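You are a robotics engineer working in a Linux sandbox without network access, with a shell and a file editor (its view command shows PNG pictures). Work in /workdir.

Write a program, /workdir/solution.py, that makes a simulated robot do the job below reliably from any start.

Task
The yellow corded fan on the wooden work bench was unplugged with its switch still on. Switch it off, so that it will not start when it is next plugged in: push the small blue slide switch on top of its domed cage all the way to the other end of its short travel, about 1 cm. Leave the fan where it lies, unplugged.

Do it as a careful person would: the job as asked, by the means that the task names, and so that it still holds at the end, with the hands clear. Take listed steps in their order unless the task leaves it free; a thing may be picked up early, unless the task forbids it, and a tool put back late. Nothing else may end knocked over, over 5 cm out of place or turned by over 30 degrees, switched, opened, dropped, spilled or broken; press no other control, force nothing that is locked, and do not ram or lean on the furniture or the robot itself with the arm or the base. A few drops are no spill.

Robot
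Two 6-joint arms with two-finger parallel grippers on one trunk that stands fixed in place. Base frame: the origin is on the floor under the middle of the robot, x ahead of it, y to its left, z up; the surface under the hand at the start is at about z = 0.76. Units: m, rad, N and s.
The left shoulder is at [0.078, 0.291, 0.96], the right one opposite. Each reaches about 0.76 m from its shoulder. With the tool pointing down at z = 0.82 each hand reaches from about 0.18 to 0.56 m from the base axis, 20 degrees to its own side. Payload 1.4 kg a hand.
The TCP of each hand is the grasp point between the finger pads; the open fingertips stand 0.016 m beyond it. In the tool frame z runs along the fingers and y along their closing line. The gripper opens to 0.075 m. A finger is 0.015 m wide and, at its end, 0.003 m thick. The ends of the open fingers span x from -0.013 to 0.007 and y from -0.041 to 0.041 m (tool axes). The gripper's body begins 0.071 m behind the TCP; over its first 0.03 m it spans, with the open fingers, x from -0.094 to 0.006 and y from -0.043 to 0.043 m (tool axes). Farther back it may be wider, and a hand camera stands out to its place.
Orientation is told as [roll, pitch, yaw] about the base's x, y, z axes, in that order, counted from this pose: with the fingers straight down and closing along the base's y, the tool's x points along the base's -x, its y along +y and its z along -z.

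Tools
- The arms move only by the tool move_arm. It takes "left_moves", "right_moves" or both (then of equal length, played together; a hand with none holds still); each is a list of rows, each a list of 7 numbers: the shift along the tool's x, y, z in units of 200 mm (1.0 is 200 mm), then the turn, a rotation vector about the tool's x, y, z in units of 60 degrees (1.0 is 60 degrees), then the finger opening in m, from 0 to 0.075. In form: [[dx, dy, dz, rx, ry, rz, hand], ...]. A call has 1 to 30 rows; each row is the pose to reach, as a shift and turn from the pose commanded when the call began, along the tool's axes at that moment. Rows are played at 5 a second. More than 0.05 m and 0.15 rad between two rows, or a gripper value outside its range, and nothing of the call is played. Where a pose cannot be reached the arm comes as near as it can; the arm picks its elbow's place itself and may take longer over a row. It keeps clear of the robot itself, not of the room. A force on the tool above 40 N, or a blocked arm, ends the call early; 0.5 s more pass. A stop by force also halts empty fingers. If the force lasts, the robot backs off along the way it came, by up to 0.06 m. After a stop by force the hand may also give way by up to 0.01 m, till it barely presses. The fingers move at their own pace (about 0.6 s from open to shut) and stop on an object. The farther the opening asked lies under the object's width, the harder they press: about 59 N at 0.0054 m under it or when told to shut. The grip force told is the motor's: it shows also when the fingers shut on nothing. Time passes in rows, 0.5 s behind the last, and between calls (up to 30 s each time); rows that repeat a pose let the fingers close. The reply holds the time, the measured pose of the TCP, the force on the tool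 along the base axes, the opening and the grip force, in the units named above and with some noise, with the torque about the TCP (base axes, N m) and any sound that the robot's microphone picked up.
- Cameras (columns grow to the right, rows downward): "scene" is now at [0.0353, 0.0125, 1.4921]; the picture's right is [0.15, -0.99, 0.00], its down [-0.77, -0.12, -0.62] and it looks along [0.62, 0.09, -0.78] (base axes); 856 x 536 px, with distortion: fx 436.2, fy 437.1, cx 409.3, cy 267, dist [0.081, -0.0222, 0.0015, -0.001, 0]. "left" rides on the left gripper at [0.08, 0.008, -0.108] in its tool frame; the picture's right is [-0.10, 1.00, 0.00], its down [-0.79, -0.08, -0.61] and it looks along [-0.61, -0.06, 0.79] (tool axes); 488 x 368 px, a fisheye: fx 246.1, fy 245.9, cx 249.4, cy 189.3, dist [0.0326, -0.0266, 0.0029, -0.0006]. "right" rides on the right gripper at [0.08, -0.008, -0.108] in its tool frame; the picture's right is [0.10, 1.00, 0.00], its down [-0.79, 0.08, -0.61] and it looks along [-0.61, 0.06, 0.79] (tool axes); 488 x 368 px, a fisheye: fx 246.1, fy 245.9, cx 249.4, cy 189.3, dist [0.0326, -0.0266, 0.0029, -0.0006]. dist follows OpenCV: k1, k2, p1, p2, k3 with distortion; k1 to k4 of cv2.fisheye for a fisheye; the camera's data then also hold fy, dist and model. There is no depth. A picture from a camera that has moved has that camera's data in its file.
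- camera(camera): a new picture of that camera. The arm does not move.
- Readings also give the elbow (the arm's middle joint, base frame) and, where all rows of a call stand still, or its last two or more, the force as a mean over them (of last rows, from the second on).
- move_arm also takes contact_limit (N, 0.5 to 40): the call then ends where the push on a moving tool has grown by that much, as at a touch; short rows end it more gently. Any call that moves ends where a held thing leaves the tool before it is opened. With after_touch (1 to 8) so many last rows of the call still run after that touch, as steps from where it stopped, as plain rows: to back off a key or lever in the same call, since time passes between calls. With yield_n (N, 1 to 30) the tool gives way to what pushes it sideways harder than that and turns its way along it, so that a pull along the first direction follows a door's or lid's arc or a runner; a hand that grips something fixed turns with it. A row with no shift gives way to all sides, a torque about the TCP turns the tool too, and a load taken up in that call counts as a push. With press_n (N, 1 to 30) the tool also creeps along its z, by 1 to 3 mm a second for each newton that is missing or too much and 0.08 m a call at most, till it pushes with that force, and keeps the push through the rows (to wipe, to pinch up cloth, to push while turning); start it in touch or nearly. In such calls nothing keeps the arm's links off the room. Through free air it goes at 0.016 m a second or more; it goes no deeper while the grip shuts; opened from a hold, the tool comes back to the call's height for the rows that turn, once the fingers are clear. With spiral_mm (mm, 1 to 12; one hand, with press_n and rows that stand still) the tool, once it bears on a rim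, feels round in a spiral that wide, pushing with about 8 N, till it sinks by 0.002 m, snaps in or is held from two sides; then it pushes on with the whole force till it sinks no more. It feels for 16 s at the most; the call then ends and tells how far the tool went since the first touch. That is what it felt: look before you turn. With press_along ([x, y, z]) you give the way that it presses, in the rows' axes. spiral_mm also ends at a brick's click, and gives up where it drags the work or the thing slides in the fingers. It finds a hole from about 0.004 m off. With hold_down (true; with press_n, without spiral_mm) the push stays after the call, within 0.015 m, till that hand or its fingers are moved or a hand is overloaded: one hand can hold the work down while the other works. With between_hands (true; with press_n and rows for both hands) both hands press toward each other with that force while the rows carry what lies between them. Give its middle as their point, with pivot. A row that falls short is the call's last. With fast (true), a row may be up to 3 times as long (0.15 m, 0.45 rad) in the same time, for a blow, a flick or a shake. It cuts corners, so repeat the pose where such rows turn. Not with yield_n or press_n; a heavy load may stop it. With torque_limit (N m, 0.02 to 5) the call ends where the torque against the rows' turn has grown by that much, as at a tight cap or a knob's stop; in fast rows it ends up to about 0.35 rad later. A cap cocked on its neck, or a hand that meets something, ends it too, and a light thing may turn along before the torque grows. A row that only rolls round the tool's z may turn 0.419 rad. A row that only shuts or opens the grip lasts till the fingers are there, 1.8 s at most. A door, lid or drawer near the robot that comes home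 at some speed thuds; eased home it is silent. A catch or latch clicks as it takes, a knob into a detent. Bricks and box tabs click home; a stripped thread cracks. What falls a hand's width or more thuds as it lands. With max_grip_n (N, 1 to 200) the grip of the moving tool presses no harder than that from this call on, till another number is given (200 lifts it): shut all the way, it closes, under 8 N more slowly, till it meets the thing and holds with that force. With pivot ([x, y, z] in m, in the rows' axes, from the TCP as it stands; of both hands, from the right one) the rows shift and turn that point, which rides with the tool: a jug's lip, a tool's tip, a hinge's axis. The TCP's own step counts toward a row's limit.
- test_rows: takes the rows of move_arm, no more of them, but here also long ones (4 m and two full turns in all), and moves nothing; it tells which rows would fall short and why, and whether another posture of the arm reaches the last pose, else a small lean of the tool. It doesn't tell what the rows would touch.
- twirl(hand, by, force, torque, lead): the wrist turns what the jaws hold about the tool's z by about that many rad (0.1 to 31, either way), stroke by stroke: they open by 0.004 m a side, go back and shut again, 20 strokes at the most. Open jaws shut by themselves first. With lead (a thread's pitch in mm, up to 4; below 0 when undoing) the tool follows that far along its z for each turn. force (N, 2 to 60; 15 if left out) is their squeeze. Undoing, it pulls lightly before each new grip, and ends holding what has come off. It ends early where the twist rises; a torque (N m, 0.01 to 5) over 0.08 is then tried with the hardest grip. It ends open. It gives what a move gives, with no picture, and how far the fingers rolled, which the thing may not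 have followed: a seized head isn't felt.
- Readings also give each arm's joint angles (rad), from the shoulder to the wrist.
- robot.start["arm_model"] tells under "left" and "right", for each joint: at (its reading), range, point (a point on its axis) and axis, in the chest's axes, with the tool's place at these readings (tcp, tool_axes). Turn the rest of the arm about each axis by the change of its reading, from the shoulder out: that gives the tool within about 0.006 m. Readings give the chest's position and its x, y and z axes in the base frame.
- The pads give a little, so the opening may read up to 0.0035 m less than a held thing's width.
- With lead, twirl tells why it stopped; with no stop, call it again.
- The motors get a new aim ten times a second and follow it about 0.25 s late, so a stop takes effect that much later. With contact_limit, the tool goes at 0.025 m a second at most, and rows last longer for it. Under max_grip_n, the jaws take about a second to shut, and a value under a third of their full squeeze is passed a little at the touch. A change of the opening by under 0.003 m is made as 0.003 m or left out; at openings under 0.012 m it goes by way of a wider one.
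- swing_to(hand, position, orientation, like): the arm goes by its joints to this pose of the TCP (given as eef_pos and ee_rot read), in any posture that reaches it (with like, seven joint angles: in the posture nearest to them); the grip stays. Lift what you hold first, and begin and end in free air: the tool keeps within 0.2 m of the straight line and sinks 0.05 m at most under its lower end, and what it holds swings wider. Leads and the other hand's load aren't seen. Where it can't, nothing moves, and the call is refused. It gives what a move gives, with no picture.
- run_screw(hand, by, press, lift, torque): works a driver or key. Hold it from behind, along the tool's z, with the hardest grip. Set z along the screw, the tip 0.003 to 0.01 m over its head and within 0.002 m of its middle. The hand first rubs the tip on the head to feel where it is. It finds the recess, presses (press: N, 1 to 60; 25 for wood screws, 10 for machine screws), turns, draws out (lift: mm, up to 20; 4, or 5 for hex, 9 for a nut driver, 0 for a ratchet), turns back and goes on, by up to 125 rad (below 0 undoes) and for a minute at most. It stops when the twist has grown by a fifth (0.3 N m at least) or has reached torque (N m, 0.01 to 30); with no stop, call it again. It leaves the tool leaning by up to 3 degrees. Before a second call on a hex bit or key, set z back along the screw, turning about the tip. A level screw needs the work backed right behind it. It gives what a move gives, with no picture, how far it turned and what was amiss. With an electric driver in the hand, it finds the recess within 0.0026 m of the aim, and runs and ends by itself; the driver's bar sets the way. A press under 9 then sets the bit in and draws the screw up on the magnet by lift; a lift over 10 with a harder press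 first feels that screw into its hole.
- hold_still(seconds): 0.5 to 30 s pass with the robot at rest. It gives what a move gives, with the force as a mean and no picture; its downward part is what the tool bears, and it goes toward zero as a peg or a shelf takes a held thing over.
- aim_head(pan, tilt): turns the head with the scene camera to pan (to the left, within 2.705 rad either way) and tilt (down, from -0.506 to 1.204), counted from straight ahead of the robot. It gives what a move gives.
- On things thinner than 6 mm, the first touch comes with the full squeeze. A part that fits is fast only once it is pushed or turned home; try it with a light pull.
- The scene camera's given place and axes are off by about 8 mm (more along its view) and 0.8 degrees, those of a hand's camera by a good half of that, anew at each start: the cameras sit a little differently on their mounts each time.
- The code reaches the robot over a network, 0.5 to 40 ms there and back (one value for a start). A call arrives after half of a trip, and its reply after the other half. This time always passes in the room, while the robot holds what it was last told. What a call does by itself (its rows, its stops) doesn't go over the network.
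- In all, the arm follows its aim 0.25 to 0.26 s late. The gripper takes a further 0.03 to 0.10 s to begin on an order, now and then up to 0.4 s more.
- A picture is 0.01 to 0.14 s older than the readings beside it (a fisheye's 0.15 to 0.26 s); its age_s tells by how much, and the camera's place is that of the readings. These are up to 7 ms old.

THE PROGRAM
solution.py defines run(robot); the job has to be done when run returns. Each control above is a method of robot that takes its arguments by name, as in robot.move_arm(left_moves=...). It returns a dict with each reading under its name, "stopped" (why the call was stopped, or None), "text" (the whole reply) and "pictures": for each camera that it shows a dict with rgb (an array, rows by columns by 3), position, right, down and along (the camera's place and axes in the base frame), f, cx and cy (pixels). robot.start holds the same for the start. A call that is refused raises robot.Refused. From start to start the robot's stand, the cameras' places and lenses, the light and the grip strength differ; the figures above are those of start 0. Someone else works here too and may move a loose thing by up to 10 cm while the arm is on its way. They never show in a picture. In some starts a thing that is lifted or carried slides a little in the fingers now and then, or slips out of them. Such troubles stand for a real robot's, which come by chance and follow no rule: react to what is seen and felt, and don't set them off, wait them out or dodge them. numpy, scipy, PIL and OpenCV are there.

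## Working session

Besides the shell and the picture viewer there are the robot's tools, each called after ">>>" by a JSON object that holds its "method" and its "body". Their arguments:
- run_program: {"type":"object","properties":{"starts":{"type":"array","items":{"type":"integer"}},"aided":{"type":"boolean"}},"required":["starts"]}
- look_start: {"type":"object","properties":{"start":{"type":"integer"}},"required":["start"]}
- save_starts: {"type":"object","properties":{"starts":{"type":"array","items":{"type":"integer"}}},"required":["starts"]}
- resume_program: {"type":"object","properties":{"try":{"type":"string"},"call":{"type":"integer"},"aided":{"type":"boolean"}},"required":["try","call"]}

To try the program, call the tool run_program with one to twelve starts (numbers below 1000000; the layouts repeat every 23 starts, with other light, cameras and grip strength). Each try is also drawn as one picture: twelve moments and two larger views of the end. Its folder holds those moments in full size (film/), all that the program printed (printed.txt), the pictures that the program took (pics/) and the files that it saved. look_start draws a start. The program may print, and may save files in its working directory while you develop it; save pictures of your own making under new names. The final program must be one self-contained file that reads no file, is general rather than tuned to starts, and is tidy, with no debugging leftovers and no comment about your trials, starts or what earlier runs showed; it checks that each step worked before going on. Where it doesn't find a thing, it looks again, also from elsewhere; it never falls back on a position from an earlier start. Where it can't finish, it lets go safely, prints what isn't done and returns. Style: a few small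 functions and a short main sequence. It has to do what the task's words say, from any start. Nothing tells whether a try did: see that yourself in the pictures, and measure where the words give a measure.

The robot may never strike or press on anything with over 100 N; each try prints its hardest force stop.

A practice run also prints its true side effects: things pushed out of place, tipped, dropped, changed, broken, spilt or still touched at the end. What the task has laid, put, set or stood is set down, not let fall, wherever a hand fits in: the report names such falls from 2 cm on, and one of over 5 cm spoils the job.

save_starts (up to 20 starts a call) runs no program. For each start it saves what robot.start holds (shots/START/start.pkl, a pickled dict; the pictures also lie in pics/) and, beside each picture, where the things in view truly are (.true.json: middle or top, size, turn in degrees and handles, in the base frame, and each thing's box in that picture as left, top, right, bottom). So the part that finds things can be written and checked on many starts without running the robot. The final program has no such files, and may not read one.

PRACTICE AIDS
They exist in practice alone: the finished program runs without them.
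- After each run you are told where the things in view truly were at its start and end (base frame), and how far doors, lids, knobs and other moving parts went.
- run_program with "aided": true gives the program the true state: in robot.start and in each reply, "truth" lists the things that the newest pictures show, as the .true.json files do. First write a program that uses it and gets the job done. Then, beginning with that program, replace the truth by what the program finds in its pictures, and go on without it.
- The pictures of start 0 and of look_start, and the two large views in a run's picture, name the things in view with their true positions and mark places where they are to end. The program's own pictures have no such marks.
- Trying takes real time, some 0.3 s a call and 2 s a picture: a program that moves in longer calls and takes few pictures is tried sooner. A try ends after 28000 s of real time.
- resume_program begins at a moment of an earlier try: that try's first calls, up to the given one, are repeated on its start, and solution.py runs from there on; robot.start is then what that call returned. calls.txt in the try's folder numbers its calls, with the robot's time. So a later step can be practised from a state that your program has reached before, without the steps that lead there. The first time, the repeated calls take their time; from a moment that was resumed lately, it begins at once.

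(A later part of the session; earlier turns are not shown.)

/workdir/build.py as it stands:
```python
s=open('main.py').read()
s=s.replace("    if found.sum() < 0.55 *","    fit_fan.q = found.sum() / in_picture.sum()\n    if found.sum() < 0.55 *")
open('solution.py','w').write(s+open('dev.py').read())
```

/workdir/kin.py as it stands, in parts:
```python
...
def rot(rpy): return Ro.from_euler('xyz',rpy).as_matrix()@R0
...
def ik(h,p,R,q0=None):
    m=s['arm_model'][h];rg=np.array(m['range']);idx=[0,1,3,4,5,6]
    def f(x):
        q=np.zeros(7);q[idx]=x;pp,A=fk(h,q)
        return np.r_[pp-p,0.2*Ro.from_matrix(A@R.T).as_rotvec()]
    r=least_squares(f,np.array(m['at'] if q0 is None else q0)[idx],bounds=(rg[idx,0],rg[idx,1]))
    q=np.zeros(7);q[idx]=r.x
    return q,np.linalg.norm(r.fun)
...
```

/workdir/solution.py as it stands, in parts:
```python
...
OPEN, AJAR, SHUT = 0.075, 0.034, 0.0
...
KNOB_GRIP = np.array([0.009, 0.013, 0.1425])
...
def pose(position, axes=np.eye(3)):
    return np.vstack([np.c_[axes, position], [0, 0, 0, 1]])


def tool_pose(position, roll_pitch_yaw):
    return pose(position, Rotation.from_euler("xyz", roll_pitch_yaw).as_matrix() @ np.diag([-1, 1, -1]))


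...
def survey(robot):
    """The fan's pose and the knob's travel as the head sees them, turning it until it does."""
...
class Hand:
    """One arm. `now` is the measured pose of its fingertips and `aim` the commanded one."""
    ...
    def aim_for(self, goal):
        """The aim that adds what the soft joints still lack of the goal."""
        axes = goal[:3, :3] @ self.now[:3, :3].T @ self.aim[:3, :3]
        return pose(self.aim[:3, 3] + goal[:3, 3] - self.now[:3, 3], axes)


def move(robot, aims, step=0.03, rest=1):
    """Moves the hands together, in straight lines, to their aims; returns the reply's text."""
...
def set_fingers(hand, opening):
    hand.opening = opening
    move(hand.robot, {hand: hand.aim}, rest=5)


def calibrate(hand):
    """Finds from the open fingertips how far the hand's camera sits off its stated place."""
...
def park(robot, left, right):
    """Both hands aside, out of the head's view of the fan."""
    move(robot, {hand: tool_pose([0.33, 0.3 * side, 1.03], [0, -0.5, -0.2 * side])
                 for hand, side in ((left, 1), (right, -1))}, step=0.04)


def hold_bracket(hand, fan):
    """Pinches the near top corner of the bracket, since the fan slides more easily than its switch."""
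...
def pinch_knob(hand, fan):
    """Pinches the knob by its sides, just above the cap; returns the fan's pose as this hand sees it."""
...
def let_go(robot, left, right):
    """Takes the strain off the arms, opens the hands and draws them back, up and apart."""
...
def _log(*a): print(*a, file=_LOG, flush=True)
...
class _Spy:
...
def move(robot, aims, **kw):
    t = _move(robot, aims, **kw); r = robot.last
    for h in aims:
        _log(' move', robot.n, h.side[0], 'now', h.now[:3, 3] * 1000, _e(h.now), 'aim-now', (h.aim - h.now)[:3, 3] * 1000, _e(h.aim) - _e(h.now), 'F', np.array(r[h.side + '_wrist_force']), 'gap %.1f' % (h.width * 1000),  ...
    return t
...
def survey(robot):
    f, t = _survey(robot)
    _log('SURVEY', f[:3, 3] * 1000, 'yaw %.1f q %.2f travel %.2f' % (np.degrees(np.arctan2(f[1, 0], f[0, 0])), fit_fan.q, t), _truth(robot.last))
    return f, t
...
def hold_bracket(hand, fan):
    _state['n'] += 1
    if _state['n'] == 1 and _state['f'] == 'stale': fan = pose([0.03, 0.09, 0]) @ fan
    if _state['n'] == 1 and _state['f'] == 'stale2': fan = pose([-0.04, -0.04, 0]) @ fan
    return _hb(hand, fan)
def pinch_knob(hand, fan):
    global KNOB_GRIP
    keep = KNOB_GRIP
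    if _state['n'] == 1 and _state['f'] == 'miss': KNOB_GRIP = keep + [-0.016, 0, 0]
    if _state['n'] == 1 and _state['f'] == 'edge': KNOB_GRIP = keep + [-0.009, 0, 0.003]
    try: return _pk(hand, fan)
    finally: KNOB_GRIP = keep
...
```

```bash
cd /workdir && sed -e 's/  */ /g' -e "s/'stops so far: [0-9]'//" runs/017_start18/log.txt | grep -v "TEXT.*\[\] None" | awk 'NR>22' | cut -c1-200 | head -150
```

```text
 move 35 l now [633.5 -48.7 925.6] [ -4.5 -62.9 -11.9] aim-now [ 2.3 0.2 -2.8] [-0.2 -0.2 0.1] F [-5.9 3. 0. ] gap 34.3 q3 1.10
LOOK 37 l tip [ -2.7 13. 170.6] [ -0.6 -64.1 -11. ] q 0.77 shift [ 0.4 0.3 -0.3] (0.012, ([0.629, -0.079, 0.843], -3.0, 0))
 move 38 l now [635.5 -50. 914.5] [ -4.1 -62.5 -12.2] aim-now [ 2.6 0.9 -4.9] [ 0.1 0.4 -0.2] F [-4.5 3.4 0.4] gap 34.3 q3 1.09
LOOK 40 l tip [ -0.4 11.8 159.6] [ 0. -63.6 -11.5] q 0.84 shift [ 0.1 0.3 -0.1] (0.012, ([0.629, -0.079, 0.843], -3.0, 0))
 move 41 l now [636.2 -49.9 899.6] [ -3.6 -61.6 -12.7] aim-now [ 2. 1.5 -4.2] [-0.3 0. 0.2] F [-2.5 1.2 0.4] gap 34.3 q3 1.09
LOOK 43 l tip [ -0.3 12.4 144.8] [ 0.4 -63.1 -12. ] q 0.81 shift [ 0.9 -0. -0.2] (0.012, ([0.629, -0.079, 0.843], -3.0, 0))
 move 44 l now [636.6 -49.1 899.3] [ -3.6 -61.6 -12.4] aim-now [ 1.7 0.8 -3.9] [-0.3 0. -0. ] F [-2.6 0.6 0.5] gap 10.9 q3 1.09
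 move 45 l now [636.3 -49.6 899.5] [ -4.1 -61.6 -11.8] aim-now [-1. 1.5 -4. ] [ 0.2 0. -0.6] F [ 3.9 -2.5 1.6] gap 10.9 q3 1.09
 move 45 r now [ 573.4 -172.5 856.1] [ 0.8 -48.8 -8. ] aim-now [ 0.3 -0.2 -3. ] [-0.6 0.4 0.5] F [-4.7 -2.4 0.8] gap 7.8 q3 1.75
 move 46 l now [636.2 -49.8 899.9] [ -5. -62.4 -11. ] aim-now [-3.9 2.4 -4.4] [ 1.6 0.8 -2. ] F [ 8.8 -7. 1.9] gap 10.9 q3 1.11
 move 46 r now [ 573.4 -172.5 856.1] [ 0.9 -48.8 -8. ] aim-now [ 0.4 -0.3 -3. ] [-0.7 0.3 0.5] F [-5.1 -1.4 -1.1] gap 7.8 q3 1.75
 move 47 l now [635.3 -51. 899.6] [ -5. -62.5 -11.1] aim-now [-6. 4.5 -4.6] [ 2.8 1.8 -3.2] F [ 6. -4.5 1. ] gap 10.9 q3 1.12
 move 47 r now [ 573.4 -172.5 856.1] [ 0.9 -48.8 -8. ] aim-now [ 0.5 -0.5 -2.9] [-0.8 0.2 0.5] F [-5.4 -1.7 -0.4] gap 7.8 q3 1.75
 move 48 l now [635. -51.1 899.6] [ -4.8 -62.5 -11.2] aim-now [-8.5 6.9 -4.8] [ 3.9 2.7 -4.2] F [ 3. -2.7 0.2] gap 10.9 q3 1.12
 move 48 r now [ 573.4 -172.4 856.1] [ 0.9 -48.8 -8. ] aim-now [ 0.7 -0.7 -2.9] [-0.9 0.1 0.5] F [-5. -1.8 0.5] gap 7.8 q3 1.75
 move 49 l now [635. -49.3 900.2] [ -4.6 -62.2 -11.4] aim-now [-11.3 7.4 -5.6] [ 4.6 3.3 -4.9] F [10.5 -7.8 -0.3] gap 10.9 q3 1.11
 move 49 r now [ 573.6 -171.9 856.4] [ 0.8 -48.9 -7.9] aim-now [ 0.7 -1.4 -3.2] [-0.9 0. 0.4] F [-3.4 -0.9 1.1] gap 7.8 q3 1.75
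 move 50 l now [633.9 -50.9 899.8] [ -4.4 -62.1 -11.7] aim-now [-13.2 9.6 -5.9] [ 5.2 3.9 -5.4] F [ 8.4 -5.7 0.1] gap 10.9 q3 1.11
 move 50 r now [ 573.5 -171.7 856.3] [ 0.8 -48.9 -7.9] aim-now [ 0.8 -2.3 -3.4] [-0.9 -0. 0.3] F [-2.9 -0.6 2.2] gap 7.8 q3 1.75
 move 51 l now [632.2 -49.1 899.9] [ -3.9 -61.7 -12.1] aim-now [-14.3 10. -6.4] [ 5.3 4. -5.5] F [ 8.1 -6.6 0.1] gap 10.9 q3 1.12
 move 51 r now [ 573.1 -171.4 856.3] [ 0.8 -48.8 -7.7] aim-now [ 1.2 -3.6 -3.6] [-0.9 -0.1 -0.1] F [-1.9 -0.4 3.8] gap 7.8 q3 1.75
 move 52 l now [629.6 -46.1 899.9] [ -3.4 -61.6 -12.2] aim-now [-14.7 7.6 -6.7] [ 5. 4. -5.7] F [10.7 -7.6 -0.3] gap 10.9 q3 1.15
 move 52 r now [ 572.8 -169.4 856.2] [ 0.9 -48.7 -7.2] aim-now [ 2. -6.8 -3.7] [-1.1 -0.4 -0.9] F [-3.3 0.5 2.7] gap 7.8 q3 1.75
 move 53 l now [627.6 -44.1 899.9] [ -2.5 -61.5 -13. ] aim-now [-15.9 3.4 -7. ] [ 3.9 3.9 -5.1] F [12.1 -6.3 0. ] gap 10.9 q3 1.16
 move 53 r now [ 572.4 -167.7 856.4] [ 1. -48.6 -7. ] aim-now [ 3.1 -11.7 -3.9] [-1.2 -0.7 -1.9] F [-2.6 -0.8 2. ] gap 7.8 q3 1.75
 move 54 l now [627.1 -44.1 899.6] [ -2.7 -61.7 -12.8] aim-now [-18.8 -0.7 -6.9] [ 3.2 4. -4.8] F [ 7.5 -3.4 -0.8] gap 10.9 q3 1.17
 move 54 r now [ 572.5 -167.9 856.4] [ 1.1 -48.7 -7.2] aim-now [ 4.2 -16.4 -4.2] [-1.5 -0.9 -2.7] F [-0.6 0.6 3.2] gap 7.8 q3 1.75
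 move 55 l now [626.6 -44.5 899.7] [ -2.7 -61.7 -12.8] aim-now [-21.6 -4.3 -6.9] [ 2.3 4.1 -4.5] F [ 9.2 -4.4 -0.7] gap 10.9 q3 1.18
 move 55 r now [ 572.6 -168.1 856.3] [ 1.1 -48.7 -7.3] aim-now [ 5.1 -20.9 -4.4] [-1.8 -1.2 -3.5] F [-4.7 0.5 2.4] gap 7.8 q3 1.75
 move 56 l now [626.3 -44.9 899.7] [ -3.1 -61.8 -12.1] aim-now [-24.5 -7.5 -6.9] [ 1.9 4.3 -4.9] F [ 9.9 -2.9 0.3] gap 10.9 q3 1.18
 move 56 r now [ 572.7 -168.4 856.5] [ 1.2 -48.7 -7.5] aim-now [ 6. -25.1 -4.7] [-2.2 -1.4 -4. ] F [-3.7 2.1 2.1] gap 7.8 q3 1.75
 TEXT 57 move_arm ['stopped in row 2 (left hand): the held thing left the tool; the commanded pose is now the measured one'] stopped in row 2 (left hand): the held thing left the tool; the commanded p
 move 58 l now [606.2 -56.6 893.1] [ -1.6 -58.7 -16.3] aim-now [0. 0.1 0. ] [ 0. -0.1 0.1] F [-0.3 -0.6 0.2] gap 0.0 q3 1.19
 move 58 r now [ 576.7 -187.3 856.4] [ 0.9 -49.4 -11.6] aim-now [0. 0. 0.1] [0. 0. 0.] F [-0.5 0.2 0.5] gap 7.8 q3 1.75
 move 59 l now [607. -55.2 894. ] [ -1. -58.9 -16.3] aim-now [-0.8 -1.2 -0.9] [-0.6 0.2 0.1] F [ 1.4 -0.1 0.2] gap 33.9 q3 1.19
 move 60 r now [ 576.9 -188.3 856.5] [ 0.8 -49.4 -11.7] aim-now [-0.2 1. 0. ] [0.1 0. 0.1] F [1.3 0.5 0.6] gap 33.5 q3 1.75
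 move 61 l now [552.4 -28.5 955.3] [ -1.4 -58.6 -16.9] aim-now [-3. 0.6 4.1] [-0.2 -0.1 0.7] F [ 7.2 -4.9 0. ] gap 33.9 q3 1.46
 move 61 r now [ 528.6 -188.3 928.8] [ 1.1 -49.5 -11.5] aim-now [-4.1 0.6 3.2] [-0.2 0.1 -0.1] F [ 4.6 0.7 -0.1] gap 33.5 q3 1.84
 move 62 l now [ 329.7 301.8 1026.5] [ 0.4 -27.9 -11.5] aim-now [ 0.3 -1.8 3.5] [-0.4 -0.7 0.1] F [-0.1 -0.5 -0.2] gap 33.9 q3 1.83
 move 62 r now [ 328.6 -300.4 1027.5] [ -0.3 -28.1 11. ] aim-now [1.4 0.4 2.5] [ 0.3 -0.6 0.5] F [ 0.1 0.9 -2.1] gap 33.5 q3 1.83
SURVEY [639.3 -88. 775.9] yaw -5.5 q 1.00 travel 1.07 (0.012, ([0.637, -0.097, 0.843], -6.0, 0))
 move 66 r now [ 470.6 -177.8 946.3] [ -1. -43.8 -4.1] aim-now [5.1 1.5 3.3] [ 0.7 -0.7 -0.6] F [-3.3 -2.3 -0.7] gap 33.5 q3 1.90
LOOK 68 r tip [-158.1 -105.3 194. ] [ -0.1 -44.7 6.1] q 0.95 shift [ 8.8 -18.3 -27.7] (0.012, ([0.637, -0.097, 0.843], -6.0, 0))
 move 69 r now [ 542.3 -188.6 877.1] [ -0.1 -50.2 -10.5] aim-now [ 1. -1.3 -4.5] [-0.3 -0. -0.1] F [-1. 0.8 0.9] gap 33.5 q3 1.90
LOOK 71 r tip [ -87. -108.5 125. ] [ -0. -51.4 0.6] q 0.95 shift [4.4 5.4 1.7] (0.012, ([0.637, -0.097, 0.843], -6.0, 0))
 move 72 r now [ 564.4 -190.3 853.5] [ -1. -49.2 -11. ] aim-now [ 2.7 -0.9 -0.4] [ 0.6 0. -0.2] F [-4.7 -0.6 0. ] gap 33.5 q3 1.81
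LOOK 74 r tip [ -65.1 -108.2 101. ] [ -1. -50.5 0.1] q 0.93 shift [0.9 2.4 1. ] (0.012, ([0.637, -0.097, 0.843], -6.0, 0))
 move 75 r now [ 569.1 -188.4 859.1] [ 0.3 -49.4 -11.5] aim-now [ 0.8 0. -1.1] [0.4 0.3 0.2] F [-3.1 -1.1 -0.6] gap 33.5 q3 1.78
LOOK 77 r tip [ -60.9 -105.6 107.5] [ -0.4 -50.8 -0.1] q 0.94 shift [-0.5 0.2 -0.2] (0.012, ([0.637, -0.097, 0.843], -6.0, 0))
 move 78 r now [ 575.8 -189.9 855.1] [ 1.1 -49. -11.8] aim-now [ 1.8 0.6 -1.8] [-0. 0.2 0.6] F [-4.6 -1.4 0.7] gap 33.5 q3 1.76
LOOK 80 r tip [ -53.7 -106.8 103.4] [ 0.9 -50.5 -0.7] q 0.93 shift [ 0.3 1. -0.2] (0.012, ([0.637, -0.097, 0.843], -6.0, 0))
 move 81 r now [ 576.7 -188.8 856.3] [ 1.4 -48.9 -11.6] aim-now [ 0.9 -0.5 -3. ] [-0.4 0.1 0.3] F [-5.2 -1. 0.4] gap 7.8 q3 1.75
 move 82 l now [559. -25.3 994.3] [ -1.1 -53. -16.9] aim-now [ 1.9 -2.6 -3.8] [ 0.5 -0.2 0.1] F [-1.4 2.1 -0.1] gap 33.9 q3 1.11
LOOK 84 l tip [-89.5 51.1 238.9] [ 2.4 -55. -12.5] q 0.97 shift [ 0.1 -2.6 -23.5] (0.012, ([0.637, -0.098, 0.843], -6.0, 0))
 TEXT 85 test_rows ['every row is in reach'] None
LEAN [0, -1.1, -0.2]
 move 86 l now [633. -74.5 930.2] [ -4.4 -60.6 -14.3] aim-now [ 3.8 1.9 -3.7] [ 0.5 -0.6 -0.4] F [-6.2 4.6 -0.5] gap 33.9 q3 0.86
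LOOK 88 l tip [-10.1 5.7 174.8] [ -0.9 -61.4 -10.8] q 0.80 shift [4.6 7.4 2.6] (0.012, ([0.637, -0.098, 0.843], -6.0, 0))
 move 89 l now [639.2 -63.2 917.8] [ -2.7 -61.4 -15.6] aim-now [ 3.1 2.4 11. ] [-0.4 -1.3 0.4] F [ 5.9 -5.3 -1.2] gap 33.9 q3 0.95
LOOK 91 l tip [ -6.1 17.1 161.8] [ 1.4 -62.5 -12.3] q 0.81 shift [1.1 0.6 0.8] (0.012, ([0.637, -0.098, 0.843], -6.0, 0))
 move 92 l now [653.6 -68.9 927.7] [ -5.4 -63.5 -13.7] aim-now [ 3. 2. -6.5] [ 0.7 0.2 -0.6] F [-5.9 3.6 -0.3] gap 33.9 q3 0.85
LOOK 94 l tip [ 8.6 13.3 172. ] [ -1.7 -64.8 -10. ] q 0.77 shift [-0.1 -0.2 -0. ] (0.012, ([0.637, -0.098, 0.843], -6.0, 0))
 move 95 l now [654.7 -69.2 910. ] [ -3.4 -61.9 -15.8] aim-now [ 1.8 1.5 -6.2] [0.5 0.4 0. ] F [-7. 5.1 -0.8] gap 33.9 q3 0.81
LOOK 97 l tip [ 9.8 13.1 154.9] [ 0.7 -63.2 -12.4] q 0.86 shift [ 0.4 0.5 -0.5] (0.012, ([0.637, -0.098, 0.843], -6.0, 0))
 move 98 l now [654. -70.2 900.7] [ -3.3 -61.6 -15.7] aim-now [ 1.3 2.3 -9.4] [-0.2 0.3 0.7] F [-6.7 5. 0.4] gap 33.9 q3 0.82
LOOK 100 l tip [ 10.6 13.3 145.2] [ 0.6 -62.3 -11.8] q 0.83 shift [-0.9 -0.4 0.6] (0.012, ([0.637, -0.098, 0.843], -6.0, 0))
 move 101 l now [657.8 -72. 897.4] [ -5. -63.6 -14.2] aim-now [-4.2 3.9 -8.7] [ 0.8 1.6 -0.3] F [ 6.2 -4.5 1.8] gap 33.9 q3 0.87
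LOOK 103 l tip [ 13.9 11.2 141.6] [ -1. -64.4 -10.6] q 0.81 shift [0.5 0.2 0.1] (0.012, ([0.637, -0.098, 0.843], -6.0, 0))
 move 104 l now [655.1 -70. 897.3] [ -4.2 -62.8 -14.6] aim-now [-6.2 4.4 -7.6] [ 1.2 2.2 -0.9] F [ 0.1 -1.4 -0.8] gap 33.9 q3 0.87
LOOK 106 l tip [ 11.5 14. 141.7] [ -0.2 -63.8 -10.9] q 0.84 shift [-0.7 -0.9 -0.2] (0.012, ([0.637, -0.098, 0.843], -6.0, 0))
 move 107 l now [652.8 -69.5 897.4] [ -3.9 -62.3 -15.1] aim-now [-6.5 3.2 -6.8] [ 1.1 2.4 -1. ] F [ 5.8 -4.2 1. ] gap 33.9 q3 0.88
LOOK 109 l tip [ 9.3 14.8 141.5] [ 0.2 -63.4 -11.4] q 0.84 shift [-0.2 -0.7 0.1] (0.012, ([0.637, -0.098, 0.843], -6.0, 0))
 move 110 l now [651.8 -69.7 897.1] [ -5.6 -61.9 -12.5] aim-now [-5.4 3.4 -6.6] [ 2.8 2. -3.6] F [-0.6 -1.3 0.7] gap 12.5 q3 0.87
 move 111 l now [651.5 -70.1 897.5] [ -5.9 -62. -12. ] aim-now [-8.1 4.2 -6.9] [ 3.1 2.1 -4.1] F [ 8.7 -7. 0.2] gap 12.5 q3 0.88
 move 111 r now [ 576.6 -188.1 856.4] [ 1.4 -48.9 -11.4] aim-now [ 1. -1.2 -3.1] [-0.3 0.2 0.2] F [-5.1 0. 0.8] gap 7.8 q3 1.75
 move 112 l now [651.3 -70. 897.6] [ -6.7 -62.7 -11. ] aim-now [-10.8 4.9 -7.3] [ 4.2 2.9 -5.5] F [10.4 -8.5 0.1] gap 12.1 q3 0.91
 move 112 r now [ 576.6 -187.9 856.4] [ 1.4 -48.9 -11.4] aim-now [ 1.1 -2.1 -3.2] [-0.2 0.2 -0. ] F [-5.2 0.4 -0.1] gap 7.8 q3 1.75
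 move 113 l now [650.5 -70.3 897. ] [ -6.6 -62.6 -11.2] aim-now [-13. 6.1 -7.2] [ 4.9 3.7 -6.5] F [ 4. -2.7 -1.5] gap 12.1 q3 0.92
 move 113 r now [ 576.5 -187.6 856.3] [ 1.4 -48.9 -11.4] aim-now [ 1.3 -3.3 -3.3] [-0.2 0.3 -0.2] F [-5.3 0.4 2.6] gap 7.8 q3 1.75
 move 114 l now [649.9 -68.5 897.1] [ -6.1 -62.2 -11.6] aim-now [-15.2 5.5 -7.1] [ 5.1 4.1 -7.2] F [ 0.9 -0.6 -0.1] gap 12.1 q3 0.91
 move 114 r now [ 576.3 -186.4 856.1] [ 1.4 -48.8 -11.2] aim-now [ 1.7 -5.7 -3. ] [-0.1 0.2 -0.5] F [-9.7 -1.3 1.1] gap 7.8 q3 1.75
 move 115 l now [649. -68.4 897.8] [ -6. -62.2 -11.7] aim-now [-17.4 4.9 -7.6] [ 5.4 4.5 -7.9] F [10. -7. 0.] gap 12.5 q3 0.92
 move 115 r now [ 576.3 -186.1 856.3] [ 1.5 -48.8 -11.1] aim-now [ 2.1 -8.4 -3. ] [-0.2 0.2 -1. ] F [-1.5 2.8 1.7] gap 7.8 q3 1.75
 move 116 l now [647.6 -67.4 897.7] [ -5.9 -62.1 -11.7] aim-now [-19.2 3.4 -8.1] [ 5.5 4.7 -8.5] F [11.9 -8.6 0. ] gap 12.5 q3 0.93
 move 116 r now [ 575.8 -185.5 856.2] [ 1.5 -48.7 -10.8] aim-now [ 3. -11.7 -2.9] [-0.2 0. -1.8] F [-7.3 2.2 1.9] gap 7.8 q3 1.75
 move 117 l now [646.3 -67. 897.8] [ -6. -62.1 -11.7] aim-now [-21.1 1.7 -8.7] [ 5.8 5. -9.2] F [ 16.6 -12. 0. ] gap 12.5 q3 0.95
 move 117 r now [ 575.8 -185.3 856.4] [ 1.5 -48.7 -10.8] aim-now [ 4. -15.3 -3. ] [-0.3 -0.2 -2.6] F [-4. 1.2 1.4] gap 7.8 q3 1.75
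 move 118 l now [645.2 -66.3 897.2] [ -5.8 -62. -11.9] aim-now [-23.2 -0.5 -8.6] [ 5.9 5.1 -9.7] F [ 9. -5.6 0.1] gap 12.5 q3 0.96
 move 118 r now [ 575.6 -184.6 856.5] [ 1.6 -48.5 -10.8] aim-now [ 5.1 -19.4 -3.2] [-0.5 -0.5 -3.3] F [-4.5 2.3 2.2] gap 7.8 q3 1.75
 move 119 l now [644.1 -66.1 897.5] [ -5.8 -62. -11.9] aim-now [-25.4 -2.8 -8.8] [ 6. 5.2 -10.2] F [10.7 -8.3 -0.5] gap 12.5 q3 0.97
 move 119 r now [ 575.7 -184.6 856.6] [ 1.7 -48.5 -10.8] aim-now [ 6.2 -23.6 -3.4] [-0.7 -0.9 -4.1] F [-1.6 3.3 2.8] gap 7.8 q3 1.75
 move 120 l now [642.6 -65.6 897.9] [ -5.7 -61.9 -12. ] aim-now [-27.2 -5.4 -9.3] [ 6. 5.3 -10.6] F [ 20.4 -11.7 0.2] gap 12.5 q3 0.98
 move 120 r now [ 575.5 -184.7 856.3] [ 1.7 -48.4 -10.9] aim-now [ 7.4 -27.7 -3.4] [-1. -1.3 -4.8] F [-9.4 2.7 3.1] gap 7.8 q3 1.75
 move 121 l now [641.9 -65. 897.3] [ -5.6 -61.8 -12.2] aim-now [-29.8 -8.4 -9.2] [ 6. 5.2 -10.9] F [10.7 -4.9 0.3] gap 12.5 q3 0.99
 move 121 r now [ 575.6 -184.7 856.4] [ 1.7 -48.4 -10.9] aim-now [ 8.5 -31.8 -3.4] [-1.2 -1.8 -5.5] F [-4.6 5.5 4.4] gap 7.8 q3 1.75
 move 122 l now [640. -64.5 897.6] [ -5.7 -62.3 -12.1] aim-now [-31.3 -11.8 -9.3] [ 6.1 5.6 -11.3] F [15.9 -6.9 0. ] gap 12.9 q3 1.02
 move 122 r now [ 575.6 -184.6 856.4] [ 1.9 -48.4 -11. ] aim-now [ 9.6 -36. -3.4] [-1.6 -2.3 -6.2] F [-3.3 4.9 4.8] gap 7.8 q3 1.75
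 move 123 l now [636.2 -65.9 897.4] [ -4.4 -61.6 -13.4] aim-now [-31. -13.6 -9.3] [ 4.8 5.3 -10.3] F [ 2.8 1.3 -0.1] gap 12.9 q3 1.02
 move 123 r now [ 575.9 -186.3 856.4] [ 2.2 -48.4 -11.6] aim-now [ 10.4 -38.5 -3.5] [-2.3 -2.8 -6.1] F [-2.4 5.9 2.4] gap 7.8 q3 1.75
 TEXT 124 move_arm ['heard: click'] None
 move 124 l now [629.6 -73.2 898.8] [ -4.6 -61.7 -14.4] aim-now [-27.6 -7.6 -10.5] [ 4.1 5. -8.6] F [13.1 -8.2 -0.5] gap 11.7 q3 1.03
 move 124 r now [ 577.2 -193.5 856.3] [ 1.7 -48.6 -12.6] aim-now [ 9.8 -33.8 -3.4] [-2.5 -3.2 -5.1] F [-4.7 3.9 4.8] gap 7.8 q3 1.75
 TEXT 125 move_arm ['stopped in row 3 (left hand): the held thing left the tool; the commanded pose is now the measured one'] stopped in row 3 (left hand): the held thing left the tool; the commanded 
 move 126 l now [606.7 -74.9 890.1] [ -2.3 -58.3 -19.3] aim-now [ 0. 0. -0.1] [0. 0. 0.] F [ 0.7 -1.5 -0.3] gap 0.0 q3 1.11
 move 126 r now [ 581.9 -209.9 856.5] [ 0.9 -50.4 -15.5] aim-now [0. 0. 0.] [0. 0. 0.] F [ 0. -0.4 0.3] gap 7.8 q3 1.76
 move 127 l now [608.2 -72.6 890.5] [ -1.6 -58.4 -19.4] aim-now [-1.5 -2.4 -0.5] [-0.7 0.1 0.1] F [ 2.9 -2.6 0.4] gap 33.9 q3 1.11
 move 128 r now [ 581.8 -210.8 856.4] [ 0.8 -50.4 -15.6] aim-now [0.1 0.8 0.1] [0.1 0. 0.1] F [0.4 0.6 0.6] gap 33.5 q3 1.76
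 move 129 l now [555. -43.3 952.7] [ -1.7 -58.3 -20.1] aim-now [-3.6 0.7 4. ] [-0.6 0. 0.8] F [ 4.6 -3.7 -0.2] gap 33.9 q3 1.41
 move 129 r now [ 532.9 -207.7 928.1] [ 1. -50.4 -15.4] aim-now [-3.2 1.1 3. ] [-0.1 0. -0.1] F [ 2.4 1.2 -0.3] gap 33.5 q3 1.84
 move 130 l now [ 330.6 298.9 1027.2] [ 0.1 -27.9 -11.5] aim-now [-0.6 1.1 2.8] [-0.1 -0.7 0.1] F [ 0.4 -1. -2.4] gap 33.9 q3 1.82
 move 130 r now [ 329.3 -299.7 1026.2] [ -0.4 -28.1 11.1] aim-now [ 0.7 -0.3 3.8] [ 0.4 -0.6 0.3] F [-0.2 1.1 -2.4] gap 33.5 q3 1.83
SURVEY [ 651.8 -115.5 775. ] yaw -9.4 q 1.00 travel 0.10 (0.0, ([0.648, -0.125, 0.843], -10.0, 0))
```

```bash
cd /workdir && python3 - <<'EOF'
from kin import *
import numpy as np
TIP=np.array([0.0065,0,0.0155])
for p in [(0.665,0.10,0.90),(0.67,0,0.90),(0.66,-0.12,0.90),(0.62,0,0.90)]:
    o=[]
    for yaw in [0,-11,-20,-30,-40,-50,-60,-70,-80]:
        for th in range(40,95,2):
            R=rot([0,-np.radians(th),np.radians(yaw)]);q,e=ik('left',np.array(p)-R@TIP,R)
            if e<1e-4 and q[3]>0.35: o.append(f'{yaw}:{th}');break
        else: o.append(f'{yaw}:-')
    print(p,' '.join(o))
EOF
cat > exp.py <<'EOF'

def pull_test(robot, left, right, fan):
    to_off, pinched, held = -fan[:3, 0], left.now, right.now
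    out = []
    try:
        for k in range(34):
            travel = (left.now - pinched)[:3, 3] @ to_off
            goal = pose((travel + 0.003) * to_off) @ pinched
            text = move(robot, {left: left.aim_for(goal), right: right.aim_for(held)}, step=0.003, rest=0)
            r = robot.last
            out.append('%d:t%.0f/F%.0f/g%.1f%s' % (k, 1000 * (left.now - pinched)[:3, 3] @ to_off, -np.array(r['left_wrist_force']) @ to_off, left.width * 1000, '*' if 'click' in text else ''))
            if k % 6 == 0: robot.camera(camera='left')
    except Trouble as t:
        out.append(str(t)[30:80])
    _log('PULL', robot.n, 'grip', r['left_finger_force'], ' '.join(out))
    with suppress(Trouble):
        move(robot, {hand: hand.now for hand in (left, right)}, step=0.006)
    with suppress(Trouble):
        set_fingers(left, AJAR)
    move(robot, {left: pose([0, 0.03, 0.04]) @ left.aim @ pose([0, 0, -0.1])}, step=0.015)
    for _ in range(4):
        move(robot, {right: right.aim_for(held)}, step=0.005)
    move(robot, {right: right.now}, step=0.005)

def run(robot):
    global KNOB_GRIP, reachable_lean
    robot = _Spy(robot)
    left, right = Hand(robot, "left"), Hand(robot, "right")
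    calibrate(left); calibrate(right); park(robot, left, right)
    fan, travel = survey(robot)
    for i, lean in enumerate(LEANS):
        reachable_lean = lambda h, f: lean
        _log('PULL lean', lean)
        try:
            hold_bracket(right, fan)
            pull_test(robot, left, right, pinch_knob(left, fan))
        except Trouble as t: _log('PULL trouble', t)
        let_go(robot, left, right); park(robot, left, right)
        fan, travel = survey(robot)
        if travel < 0.3: KNOB_GRIP = np.array([-0.003, 0.013, 0.1425])
LEANS = [[0, -1.1, -0.2], [0, -1.1, -0.2], [0, -1.1, 0], [0, -1.2, -0.45], [0, -1.2, -0.78]]
EOF
python3 build.py; cat exp.py >> solution.py
```

```text
(0.665, 0.1, 0.9) 0:44 -11:42 -20:42 -30:42 -40:44 -50:48 -60:52 -70:62 -80:76
(0.67, 0, 0.9) 0:56 -11:52 -20:52 -30:52 -40:52 -50:54 -60:60 -70:66 -80:78
(0.66, -0.12, 0.9) 0:78 -11:70 -20:66 -30:64 -40:64 -50:66 -60:70 -70:78 -80:-
(0.62, 0, 0.9) 0:46 -11:42 -20:42 -30:42 -40:42 -50:44 -60:46 -70:52 -80:60
```

>>> {"method": "run_program", "body": {"starts": [18,22], "aided": true}}

```text
start 18: the program ran to its end; ended at 435 s after 431 calls; force stops 0; side effects: none; picture: runs/018_start18/film.png
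truly, at the start (base frame, m): desk fan switch middle [0.636, -0.056, 0.905], slid to 0.012 (shut 0.0, open 0.012); desk fan motor cage middle [0.629, -0.079, 0.843], turned -3.0 degrees; tester screwdriver middle [0.577, 0.125, 0.768], turned -13.0 degrees; desk fan impeller middle [0.629, -0.069, 0.797], turned to -0.0 degrees (shut 0.0, open 360.0); desk fan middle [0.629, -0.069, 0.776], turned -3.0 degrees; desk fan cord middle [0.597, -0.346, 0.784]; paint brush middle [0.583, 0.233, 0.768], turned 2.0 degrees
truly, at the end (base frame, m): desk fan switch middle [0.56, -0.021, 0.905], slid to 0.0 (shut 0.0, open 0.012); desk fan screw 4 middle [0.539, -0.133, 0.792], turned 27.0 degrees; desk fan cord middle [0.595, -0.33, 0.785]; paint brush middle [0.583, 0.233, 0.768], turned 2.0 degrees; tester screwdriver middle [0.577, 0.125, 0.768], turned -13.0 degrees; desk fan plug middle [0.606, -0.35, 0.767], turned 97.0 degrees; dust cloth middle [0.585, 0.41, 0.761], its own corners [[0.48, 0.51, 0.761], [0.483, 0.314, 0.761], [0.681, 0.316, 0.761], [0.678, 0.512, 0.761]], 100% lying open; desk fan motor cage middle [0.576, -0.039, 0.843], turned 27.0 degrees; tool drawer middle [0.412, 0.236, 0.644], slid to 0.0 (shut 0.0, open 0.32); desk fan impeller middle [0.572, -0.031, 0.797], turned to -0.8 degrees (shut 0.0, open 360.0); desk fan screw 2 middle [0.606, 0.071, 0.792], turned 27.0 degrees
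truly, parts that move: desk fan switch slides from 0 (shut) to 12 (open) mm: 12 at the start, -0 to 12 on the way, 0 at the end; desk fan impeller turns from 0 (shut) to 360 (open) degrees: -0 at the start, -0.9 to -0 on the way, -0.8 at the end; tool drawer slides from 0 (shut) to 320 (open) mm: 0 at the start, 0 to 0 on the way, 0 at the end; spray bottle trigger turns from 0 (shut) to 20 (open) degrees: -0 at the start, -0 to -0 on the way, -0 at the end

start 22: the program ran to its end; ended at 479 s after 472 calls; force stops 0; side effects: none; picture: runs/018_start22/film.png
truly, at the start (base frame, m): desk fan switch middle [0.626, 0.063, 0.905], slid to 0.012 (shut 0.0, open 0.012); tester screwdriver middle [0.54, 0.232, 0.768], turned -4.0 degrees; paint brush middle [0.529, 0.34, 0.768], turned 11.0 degrees; desk fan motor cage middle [0.623, 0.039, 0.843], turned 6.0 degrees; desk fan impeller middle [0.622, 0.049, 0.797], turned to -0.0 degrees (shut 0.0, open 360.0); desk fan middle [0.622, 0.049, 0.776], turned 6.0 degrees
truly, at the end (base frame, m): desk fan switch middle [0.562, 0.072, 0.905], slid to 0.0 (shut 0.0, open 0.012); tester screwdriver middle [0.54, 0.232, 0.768], turned -4.0 degrees; paint brush middle [0.529, 0.34, 0.768], turned 11.0 degrees; desk fan screw 2 middle [0.6, 0.168, 0.792], turned 31.0 degrees; dust cloth middle [0.504, 0.516, 0.761], its own corners [[0.385, 0.598, 0.761], [0.418, 0.405, 0.761], [0.613, 0.437, 0.761], [0.58, 0.63, 0.761]], 100% lying open; desk fan motor cage middle [0.579, 0.055, 0.843], turned 31.0 degrees; desk fan cord middle [0.629, -0.222, 0.784]; spares drawer middle [0.425, -0.27, 0.644], slid to 0.0 (shut 0.0, open 0.32); desk fan impeller middle [0.574, 0.063, 0.797],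 turned to -3.4 degrees (shut 0.0, open 360.0); desk fan plug middle [0.642, -0.232, 0.767], turned 106.0 degrees; sponge middle [0.584, -0.519, 0.776]; desk fan middle [0.574, 0.063, 0.776], turned 31.0 degrees; spray bottle trigger middle [0.723, 0.477, 0.985], turned to -0.0 degrees (shut 0.0, open 20.0)
truly, parts that move: desk fan switch slides from 0 (shut) to 12 (open) mm: 12 at the start, -0 to 12 on the way, 0 at the end; desk fan impeller turns from 0 (shut) to 360 (open) degrees: -0 at the start, -3.4 to -0 on the way, -3.4 at the end; spares drawer slides from 0 (shut) to 320 (open) mm: 0 at the start, 0 to 0 on the way, 0 at the end; spray bottle trigger turns from 0 (shut) to 20 (open) degrees: -0 at the start, -0 to -0 on the way, -0 at the end
```

```bash
cd /workdir && for s in 18 22; do echo == $s; grep -E "^PULL|^SURVEY" runs/018_start$s/log.txt | sed -E 's/ [0-9]*[13579]:t[-0-9]+\/F[-0-9]+\/g[0-9.]+ / /g' | cut -c1-420; done
```

```text
== 18
SURVEY [630.6 -69.3 775.6] yaw -2.3 q 1.00 travel 1.11 (0.012, ([0.629, -0.079, 0.843], -3.0, 0))
PULL lean [0, -1.1, -0.2]
PULL 83 grip 59.0 0:t-0/F9/g12.9 2:t-0/F7/g12.9 4:t0/F16/g12.9 6:t2/F17/g12.9 8:t5/F13/g12.9 10:t8/F13/g13.3 12:t18/F15/g12.9* 14:t19/F9/g13.3 16:t21/F14/g13.3 18:t25/F16/g13.3 20:t28/F20/g13.7 22:t29/F12/g13.7 24:t32/F18/g13.7 26:t35/F16/g14.0 28:t37/F18/g14.0 30:t43/F20/g14.4 32:t46/F18/g14.8 33:t47/F20/g14.8
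SURVEY [614.1 -56.1 775.2] yaw 7.5 q 1.00 travel 0.07 (0.0, ([0.614, -0.065, 0.843], 7.0, 0))
PULL lean [0, -1.1, -0.2]
PULL 174 grip 58.8 0:t-0/F6/g12.9 2:t0/F7/g12.9 4:t2/F5/g12.9 6:t4/F6/g12.9 8:t6/F9/g12.9 10:t7/F6/g12.9 12:t7/F12/g12.9 14:t9/F13/g12.9 16:t11/F15/g13.3 18:t13/F15/g13.3 20:t15/F16/g13.3 22:t17/F17/g13.3 24:t18/F15/g13.7 26:t20/F16/g13.7 28:t23/F19/g13.7 30:t26/F16/g14.0 32:t33/F14/g14.4 33:t45/F21/g15.2
SURVEY [591.8 -41.6 774.7] yaw 20.1 q 1.00 travel 0.11 (0.0, ([0.593, -0.05, 0.843], 20.0, 0))
PULL lean [0, -1.1, 0]
PULL 239 grip 58.9 0:t1/F2/g10.9 2:t3/F6/g10.9 4:t4/F6/g10.9 6:t6/F2/g10.9 8:t7/F7/g10.9 10:t7/F9/g10.9 12:t8/F13/g10.9  row 2 (left hand): the arm was blocked (arm near 
SURVEY [587.5 -38.2 775.1] yaw 21.5 q 1.00 travel 0.08 (0.0, ([0.589, -0.046, 0.843], 21.0, 0))
PULL lean [0, -1.2, -0.45]
PULL 324 grip 59.2 0:t1/F-0/g14.8 2:t3/F3/g14.8 4:t3/F4/g14.8 6:t5/F5/g14.8 8:t6/F5/g14.8 10:t7/F9/g14.8 12:t8/F8/g14.8 14:t8/F10/g14.8 16:t9/F11/g14.8 18:t10/F12/g14.8 20:t11/F13/g14.8 22:t13/F13/g14.8 24:t13/F15/g14.8 26:t14/F14/g14.8 28:t15/F14/g14.8 30:t16/F15/g15.2 32:t18/F17/g15.2 33:t19/F18/g15.2
SURVEY [581.7 -33.7 774.1] yaw 24.3 q 1.00 travel 0.06 (0.0, ([0.583, -0.042, 0.843], 24.0, 0))
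PULL lean [0, -1.2, -0.78]
PULL 415 grip 58.8 0:t2/F1/g16.0 2:t3/F2/g16.0 4:t4/F3/g16.0 6:t5/F6/g16.0 8:t6/F8/g16.0 10:t7/F7/g16.0 12:t7/F8/g16.0 14:t8/F10/g16.0 16:t9/F10/g16.0 18:t9/F9/g16.0 20:t10/F10/g16.0 22:t11/F11/g16.0 24:t11/F13/g16.0 26:t12/F11/g16.0 28:t14/F13/g16.0 30:t15/F13/g16.0 32:t17/F13/g16.0 33:t18/F14/g16.0
SURVEY [574.2 -31.1 774.4] yaw 27.2 q 1.00 travel 0.00 (0.0, ([0.576, -0.039, 0.843], 27.0, 0))
== 22
SURVEY [617.   57.2 756.5] yaw 6.1 q 1.00 travel 0.99 (0.012, ([0.623, 0.039, 0.843], 6.0, 0))
PULL lean [0, -1.1, -0.2]
PULL 92 grip 58.9 0:t1/F2/g12.6 2:t1/F3/g12.6 4:t1/F5/g12.6 6:t3/F7/g12.6 8:t7/F13/g12.9 10:t9/F11/g12.9 12:t10/F10/g12.9 13:t17/F6/g12.9* 14:t17/F12/g13.0 16:t20/F12/g13.1 18:t22/F14/g13.1 20:t24/F16/g13.2 22:t26/F17/g13.2 24:t27/F14/g13.3 26:t28/F15/g13.3 28:t30/F20/g13.4 30:t32/F19/g13.5 32:t32/F20/g13.6 33:t33/F19/g13.8
SURVEY [613.1  58.7 757.3] yaw 8.0 q 1.00 travel 0.02 (0.0, ([0.62, 0.041, 0.843], 8.0, 0))
PULL lean [0, -1.1, -0.2]
PULL 189 grip 58.9 0:t0/F4/g12.8 2:t0/F6/g12.6 4:t1/F8/g12.6 6:t3/F10/g12.6 8:t4/F9/g12.8 10:t5/F12/g12.8 12:t6/F11/g12.8 14:t7/F13/g12.9 16:t8/F12/g12.9 18:t9/F14/g13.0 20:t12/F12/g13.1 22:t13/F17/g13.2 24:t14/F17/g13.2 26:t15/F19/g13.3 28:t17/F19/g13.4 30:t18/F19/g13.5 32:t21/F20/g13.6 33:t22/F20/g13.8
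SURVEY [608.4  61.4 757.3] yaw 10.4 q 1.00 travel 0.04 (0.0, ([0.616, 0.044, 0.843], 11.0, 0))
PULL lean [0, -1.1, 0]
PULL 277 grip 59.1 0:t1/F6/g10.9 2:t2/F4/g10.9 4:t4/F7/g10.9 6:t6/F9/g10.9 8:t7/F10/g10.9 10:t8/F9/g10.9 12:t9/F12/g10.9 14:t11/F16/g11.0 16:t12/F14/g11.1 18:t14/F15/g11.1 20:t16/F18/g11.2 22:t19/F18/g11.3 24:t21/F22/g11.4 26:t23/F19/g11.6 28:t26/F17/g11.7 30:t29/F20/g12.1 32:t33/F21/g12.6 33:t34/F20/g12.6
SURVEY [595.8  66.8 757.1] yaw 17.8 q 1.00 travel 0.00 (0.0, ([0.604, 0.05, 0.843], 18.0, 0))
PULL lean [0, -1.2, -0.45]
PULL 368 grip 59.5 0:t1/F2/g15.0 2:t3/F4/g14.9 4:t5/F5/g14.9 6:t5/F8/g14.9 8:t7/F6/g14.9 10:t8/F10/g15.0 12:t9/F10/g15.0 14:t10/F11/g15.0 16:t11/F12/g15.1 18:t14/F13/g15.1 20:t16/F15/g15.2 22:t18/F13/g15.3 24:t20/F15/g15.3 26:t20/F16/g15.3 28:t22/F17/g15.4 30:t27/F16/g15.6 32:t29/F17/g15.7 33:t32/F17/g15.8
SURVEY [579.6  70.8 757.1] yaw 25.5 q 1.00 travel -0.01 (0.0, ([0.589, 0.054, 0.843], 26.0, 0))
PULL lean [0, -1.2, -0.78]
PULL 456 grip 59.5 0:t2/F2/g16.1 2:t4/F4/g16.1 4:t5/F6/g16.1 6:t6/F5/g16.1 8:t8/F5/g16.1 10:t8/F8/g16.1 12:t9/F8/g16.1 14:t10/F8/g16.1 16:t10/F10/g16.1 18:t11/F10/g16.1 20:t13/F11/g16.1 22:t15/F13/g16.1 24:t16/F14/g16.1 26:t18/F13/g16.1 28:t21/F12/g16.1 30:t23/F14/g16.1 32:t26/F15/g16.1 33:t27/F15/g16.1
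SURVEY [569.9  71.8 756.7] yaw 30.9 q 0.99 travel -0.05 (0.0, ([0.579, 0.055, 0.843], 31.0, 0))
```

```bash
cd /workdir && sed -e 's/  */ /g' runs/018_start18/log.txt | grep -E "^ move (4[0-9]|5[0-9]|6[0-9]|7[0-9]|8[0-9]|9[0-3]) r" | awk 'NR%4==1 || NR>34' | cut -c1-150; python3 build.py; cat >> solution.py <<'EOF'

def run(robot):
    robot = _Spy(robot)
    left, right = Hand(robot, "left"), Hand(robot, "right")
    left.opening = right.opening = 0.0
    left.aim = pose(left.now[:3, 3] + np.array([-5.4, 3.4, -6.6]) / 1000, tool_pose([0, 0, 0], np.radians([-2.8, -59.9, -16.1]))[:3, :3])
    right.aim = pose(np.array([0.9, -0.5, -3.]) / 1000) @ right.now
    to_off, pinched, held = -np.array([np.cos(-0.09), np.sin(-0.09), 0]), left.now, right.now
    for k in range(17):
        if k % 3 == 0: robot.camera(camera='left')
        travel = (left.now - pinched)[:3, 3] @ to_off
        goal = pose((travel + 0.003) * to_off) @ pinched
        try: text = move(robot, {left: left.aim_for(goal), right: right.aim_for(held)}, step=0.003, rest=0)
        except Trouble as t: print(k, t); break
        print(k, '%.0f %.1f' % (travel * 1000, left.width * 1000), 'click' in text, end='; ')
EOF
```

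```text
 move 44 r now [ 573. -172.8 853.9] [ 0.7 -48.3 -8. ] aim-now [ 0.2 -0.3 -1.9] [-0.5 0.3 0.3] F [-2.1 -0.9 0.6] gap 7.8 q3 1.75
 move 49 r now [ 572.7 -172.1 854.2] [ 0.6 -48.3 -7.9] aim-now [ 0.3 -2. -1.9] [-1.1 0. 0.7] F [-3.7 -1.3 1.7] gap 7.8 q3 1.75
 move 54 r now [ 571.5 -169.7 854. ] [ 0.7 -48.1 -7.7] aim-now [ 3.2 -9. -2.2] [-1.7 -0.3 0.6] F [-4.4 1.7 2.7] gap 7.8 q3 1.75
 move 58 r now [ 572.7 -172.1 854. ] [ 0.9 -48. -7.5] aim-now [ 8.8 -24.4 -1.9] [-3. -1.7 -1.9] F [-6. 4.4 8. ] gap 7.8 q3 1.74
 move 63 r now [ 572.4 -170.5 854.1] [ 0.8 -48.1 -7.7] aim-now [ 10.1 -31. -2. ] [-4.3 -2.8 -2.8] F [-5. 2.2 4.5] gap 7.8 q3 1.74
 move 68 r now [ 572. -168.4 854.1] [ 1. -48.2 -7.5] aim-now [ 14.3 -47.5 -2.2] [-6. -3.5 -3.9] F [-6.2 4.9 5.5] gap 7.8 q3 1.75
 move 72 r now [ 572.6 -170.9 853.9] [ 0.9 -48.1 -7.8] aim-now [ 16.7 -60.7 -2. ] [-7.9 -4.3 -5. ] F [-12.4 4.8 6.8] gap 8.2 q3 1.74
 move 77 r now [ 572.9 -172.6 854. ] [ 1.1 -48.1 -8.4] aim-now [ 17.3 -64.7 -1.8] [-10.3 -5.3 -3.7] F [-9.2 4.8 7.7] gap 8.2 q3 1.75
 move 82 r now [ 573.3 -173. 854.4] [ 1.1 -48.6 -8.5] aim-now [ 16.2 -64.8 -2.6] [-12.8 -4.9 -1.3] F [-15.1 2.6 8.1] gap 8.6 q3 1.75
 move 84 r now [ 570.8 -167.2 854. ] [ 2.5 -47.8 -8.5] aim-now [ 2.4 -5.7 0.5] [-1.5 -0.8 0.1] F [-1.2 0. 2.7] gap 8.6 q3 1.75
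 move 87 r now [ 571. -167. 854.1] [ 2.6 -47.9 -8.7] aim-now [ 4.3 -11.6 0.4] [-3.6 -1.2 1. ] F [-2.4 0. 0.5] gap 8.6 q3 1.75
 move 88 r now [ 571.5 -167.6 854.2] [ 2.4 -48. -8.6] aim-now [ 5.7 -16.8 0.3] [-5.6 -1.5 1.7] F [-1.3 0.6 1.2] gap 8.6 q3 1.75
 move 89 r now [ 572.4 -168.6 854.2] [ 1.9 -48.1 -8.5] aim-now [ 6.2 -21.1 0.1] [-7. -1.7 2.4] F [-4.3 -1.1 0.4] gap 8.6 q3 1.75
 move 90 r now [ 573.3 -169.8 854.3] [ 1.5 -48.3 -8.3] aim-now [ 5.8 -24.1 -0.2] [-8.1 -1.6 2.9] F [-6.5 -1. 1.7] gap 8.6 q3 1.75
 move 91 r now [ 572.6 -166.5 854.1] [ 2.6 -48.2 -8.9] aim-now [ 0.7 -3.3 0.2] [-1.1 -0.1 0.6] F [0. 0.6 1.7] gap 8.2 q3 1.75
 move 92 r now [ 572.5 -165.9 854.2] [ 2.7 -48.1 -8.9] aim-now [ 0.1 -0.6 -0.1] [-0.1 -0.1 -0.1] F [-0.5 -1.3 1.1] gap 8.2 q3 1.75
```

>>> {"method": "resume_program", "body": {"try": "017_start18", "call": 110, "aided": true}}

```text
start 18: the program ran to its end; ended at 126 s after 23 calls; force stops 0; side effects: fan back is still touched; picture: runs/019_start18/film.png
truly, at the start (base frame, m): desk fan switch middle [0.636, -0.056, 0.905], slid to 0.012 (shut 0.0, open 0.012); desk fan motor cage middle [0.629, -0.079, 0.843], turned -3.0 degrees; tester screwdriver middle [0.577, 0.125, 0.768], turned -13.0 degrees; desk fan impeller middle [0.629, -0.069, 0.797], turned to -0.0 degrees (shut 0.0, open 360.0); desk fan middle [0.629, -0.069, 0.776], turned -3.0 degrees; desk fan cord middle [0.597, -0.346, 0.784]; paint brush middle [0.583, 0.233, 0.768], turned 2.0 degrees
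truly, at the end (base frame, m): desk fan switch middle [0.641, -0.097, 0.905], slid to 0.0 (shut 0.0, open 0.012); desk fan motor cage middle [0.643, -0.121, 0.843], turned -8.0 degrees; desk fan screw 4 middle [0.559, -0.176, 0.792], turned -8.0 degrees; desk fan screw 1 middle [0.58, -0.026, 0.792], turned -8.0 degrees; desk fan impeller middle [0.645, -0.112, 0.797], turned to 1.1 degrees (shut 0.0, open 360.0); desk fan middle [0.645, -0.112, 0.776], turned -8.0 degrees; desk fan cord middle [0.596, -0.354, 0.784]; desk fan plug middle [0.606, -0.35, 0.767], turned 97.0 degrees; tester screwdriver middle [0.577, 0.125, 0.768], turned -13.0 degrees; screw dish middle [0.759, 0.135, 0.772], turned -93.0 degrees; paint brush middle [0.583, 0.233, 0.768], turned 2.0 degrees; spray bottle middle [0.807, 0.303, 0.895], turned -73.0 degrees; tool drawer middle [0.412, 0.236, 0.644], slid to 0.0 (shut 0.0, open 0.32)
truly, parts that move: desk fan switch slides from 0 (shut) to 12 (open) mm: 12 at the start, -0 to 12 on the way, 0 at the end; desk fan impeller turns from 0 (shut) to 360 (open) degrees: -0 at the start, -0.1 to 1.1 on the way, 1.1 at the end; spray bottle trigger turns from 0 (shut) to 20 (open) degrees: -0 at the start, -0 to -0 on the way, -0 at the end; tool drawer slides from 0 (shut) to 320 (open) mm: 0 at the start, 0 to 0 on the way, 0 at the end
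0 0 12.5 False; 1 0 12.1 False; 2 1 12.1 False; 3 1 12.1 False; 4 2 12.1 False; 5 2 12.5 False; 6 5 12.5 False; 7 5 12.5 False; 8 7 12.5 False; 9 7 12.5 False; 10 8 12.5 False; 11 9 12.5 False; 12 10 12.5 False; 13 11 12.9 False; 14 13 11.7 True; 15 20 11.3 False; 16 a move was stopped: stopped in row 2 (left hand): the held thing left the tool; the commanded pose is now the measured one
```

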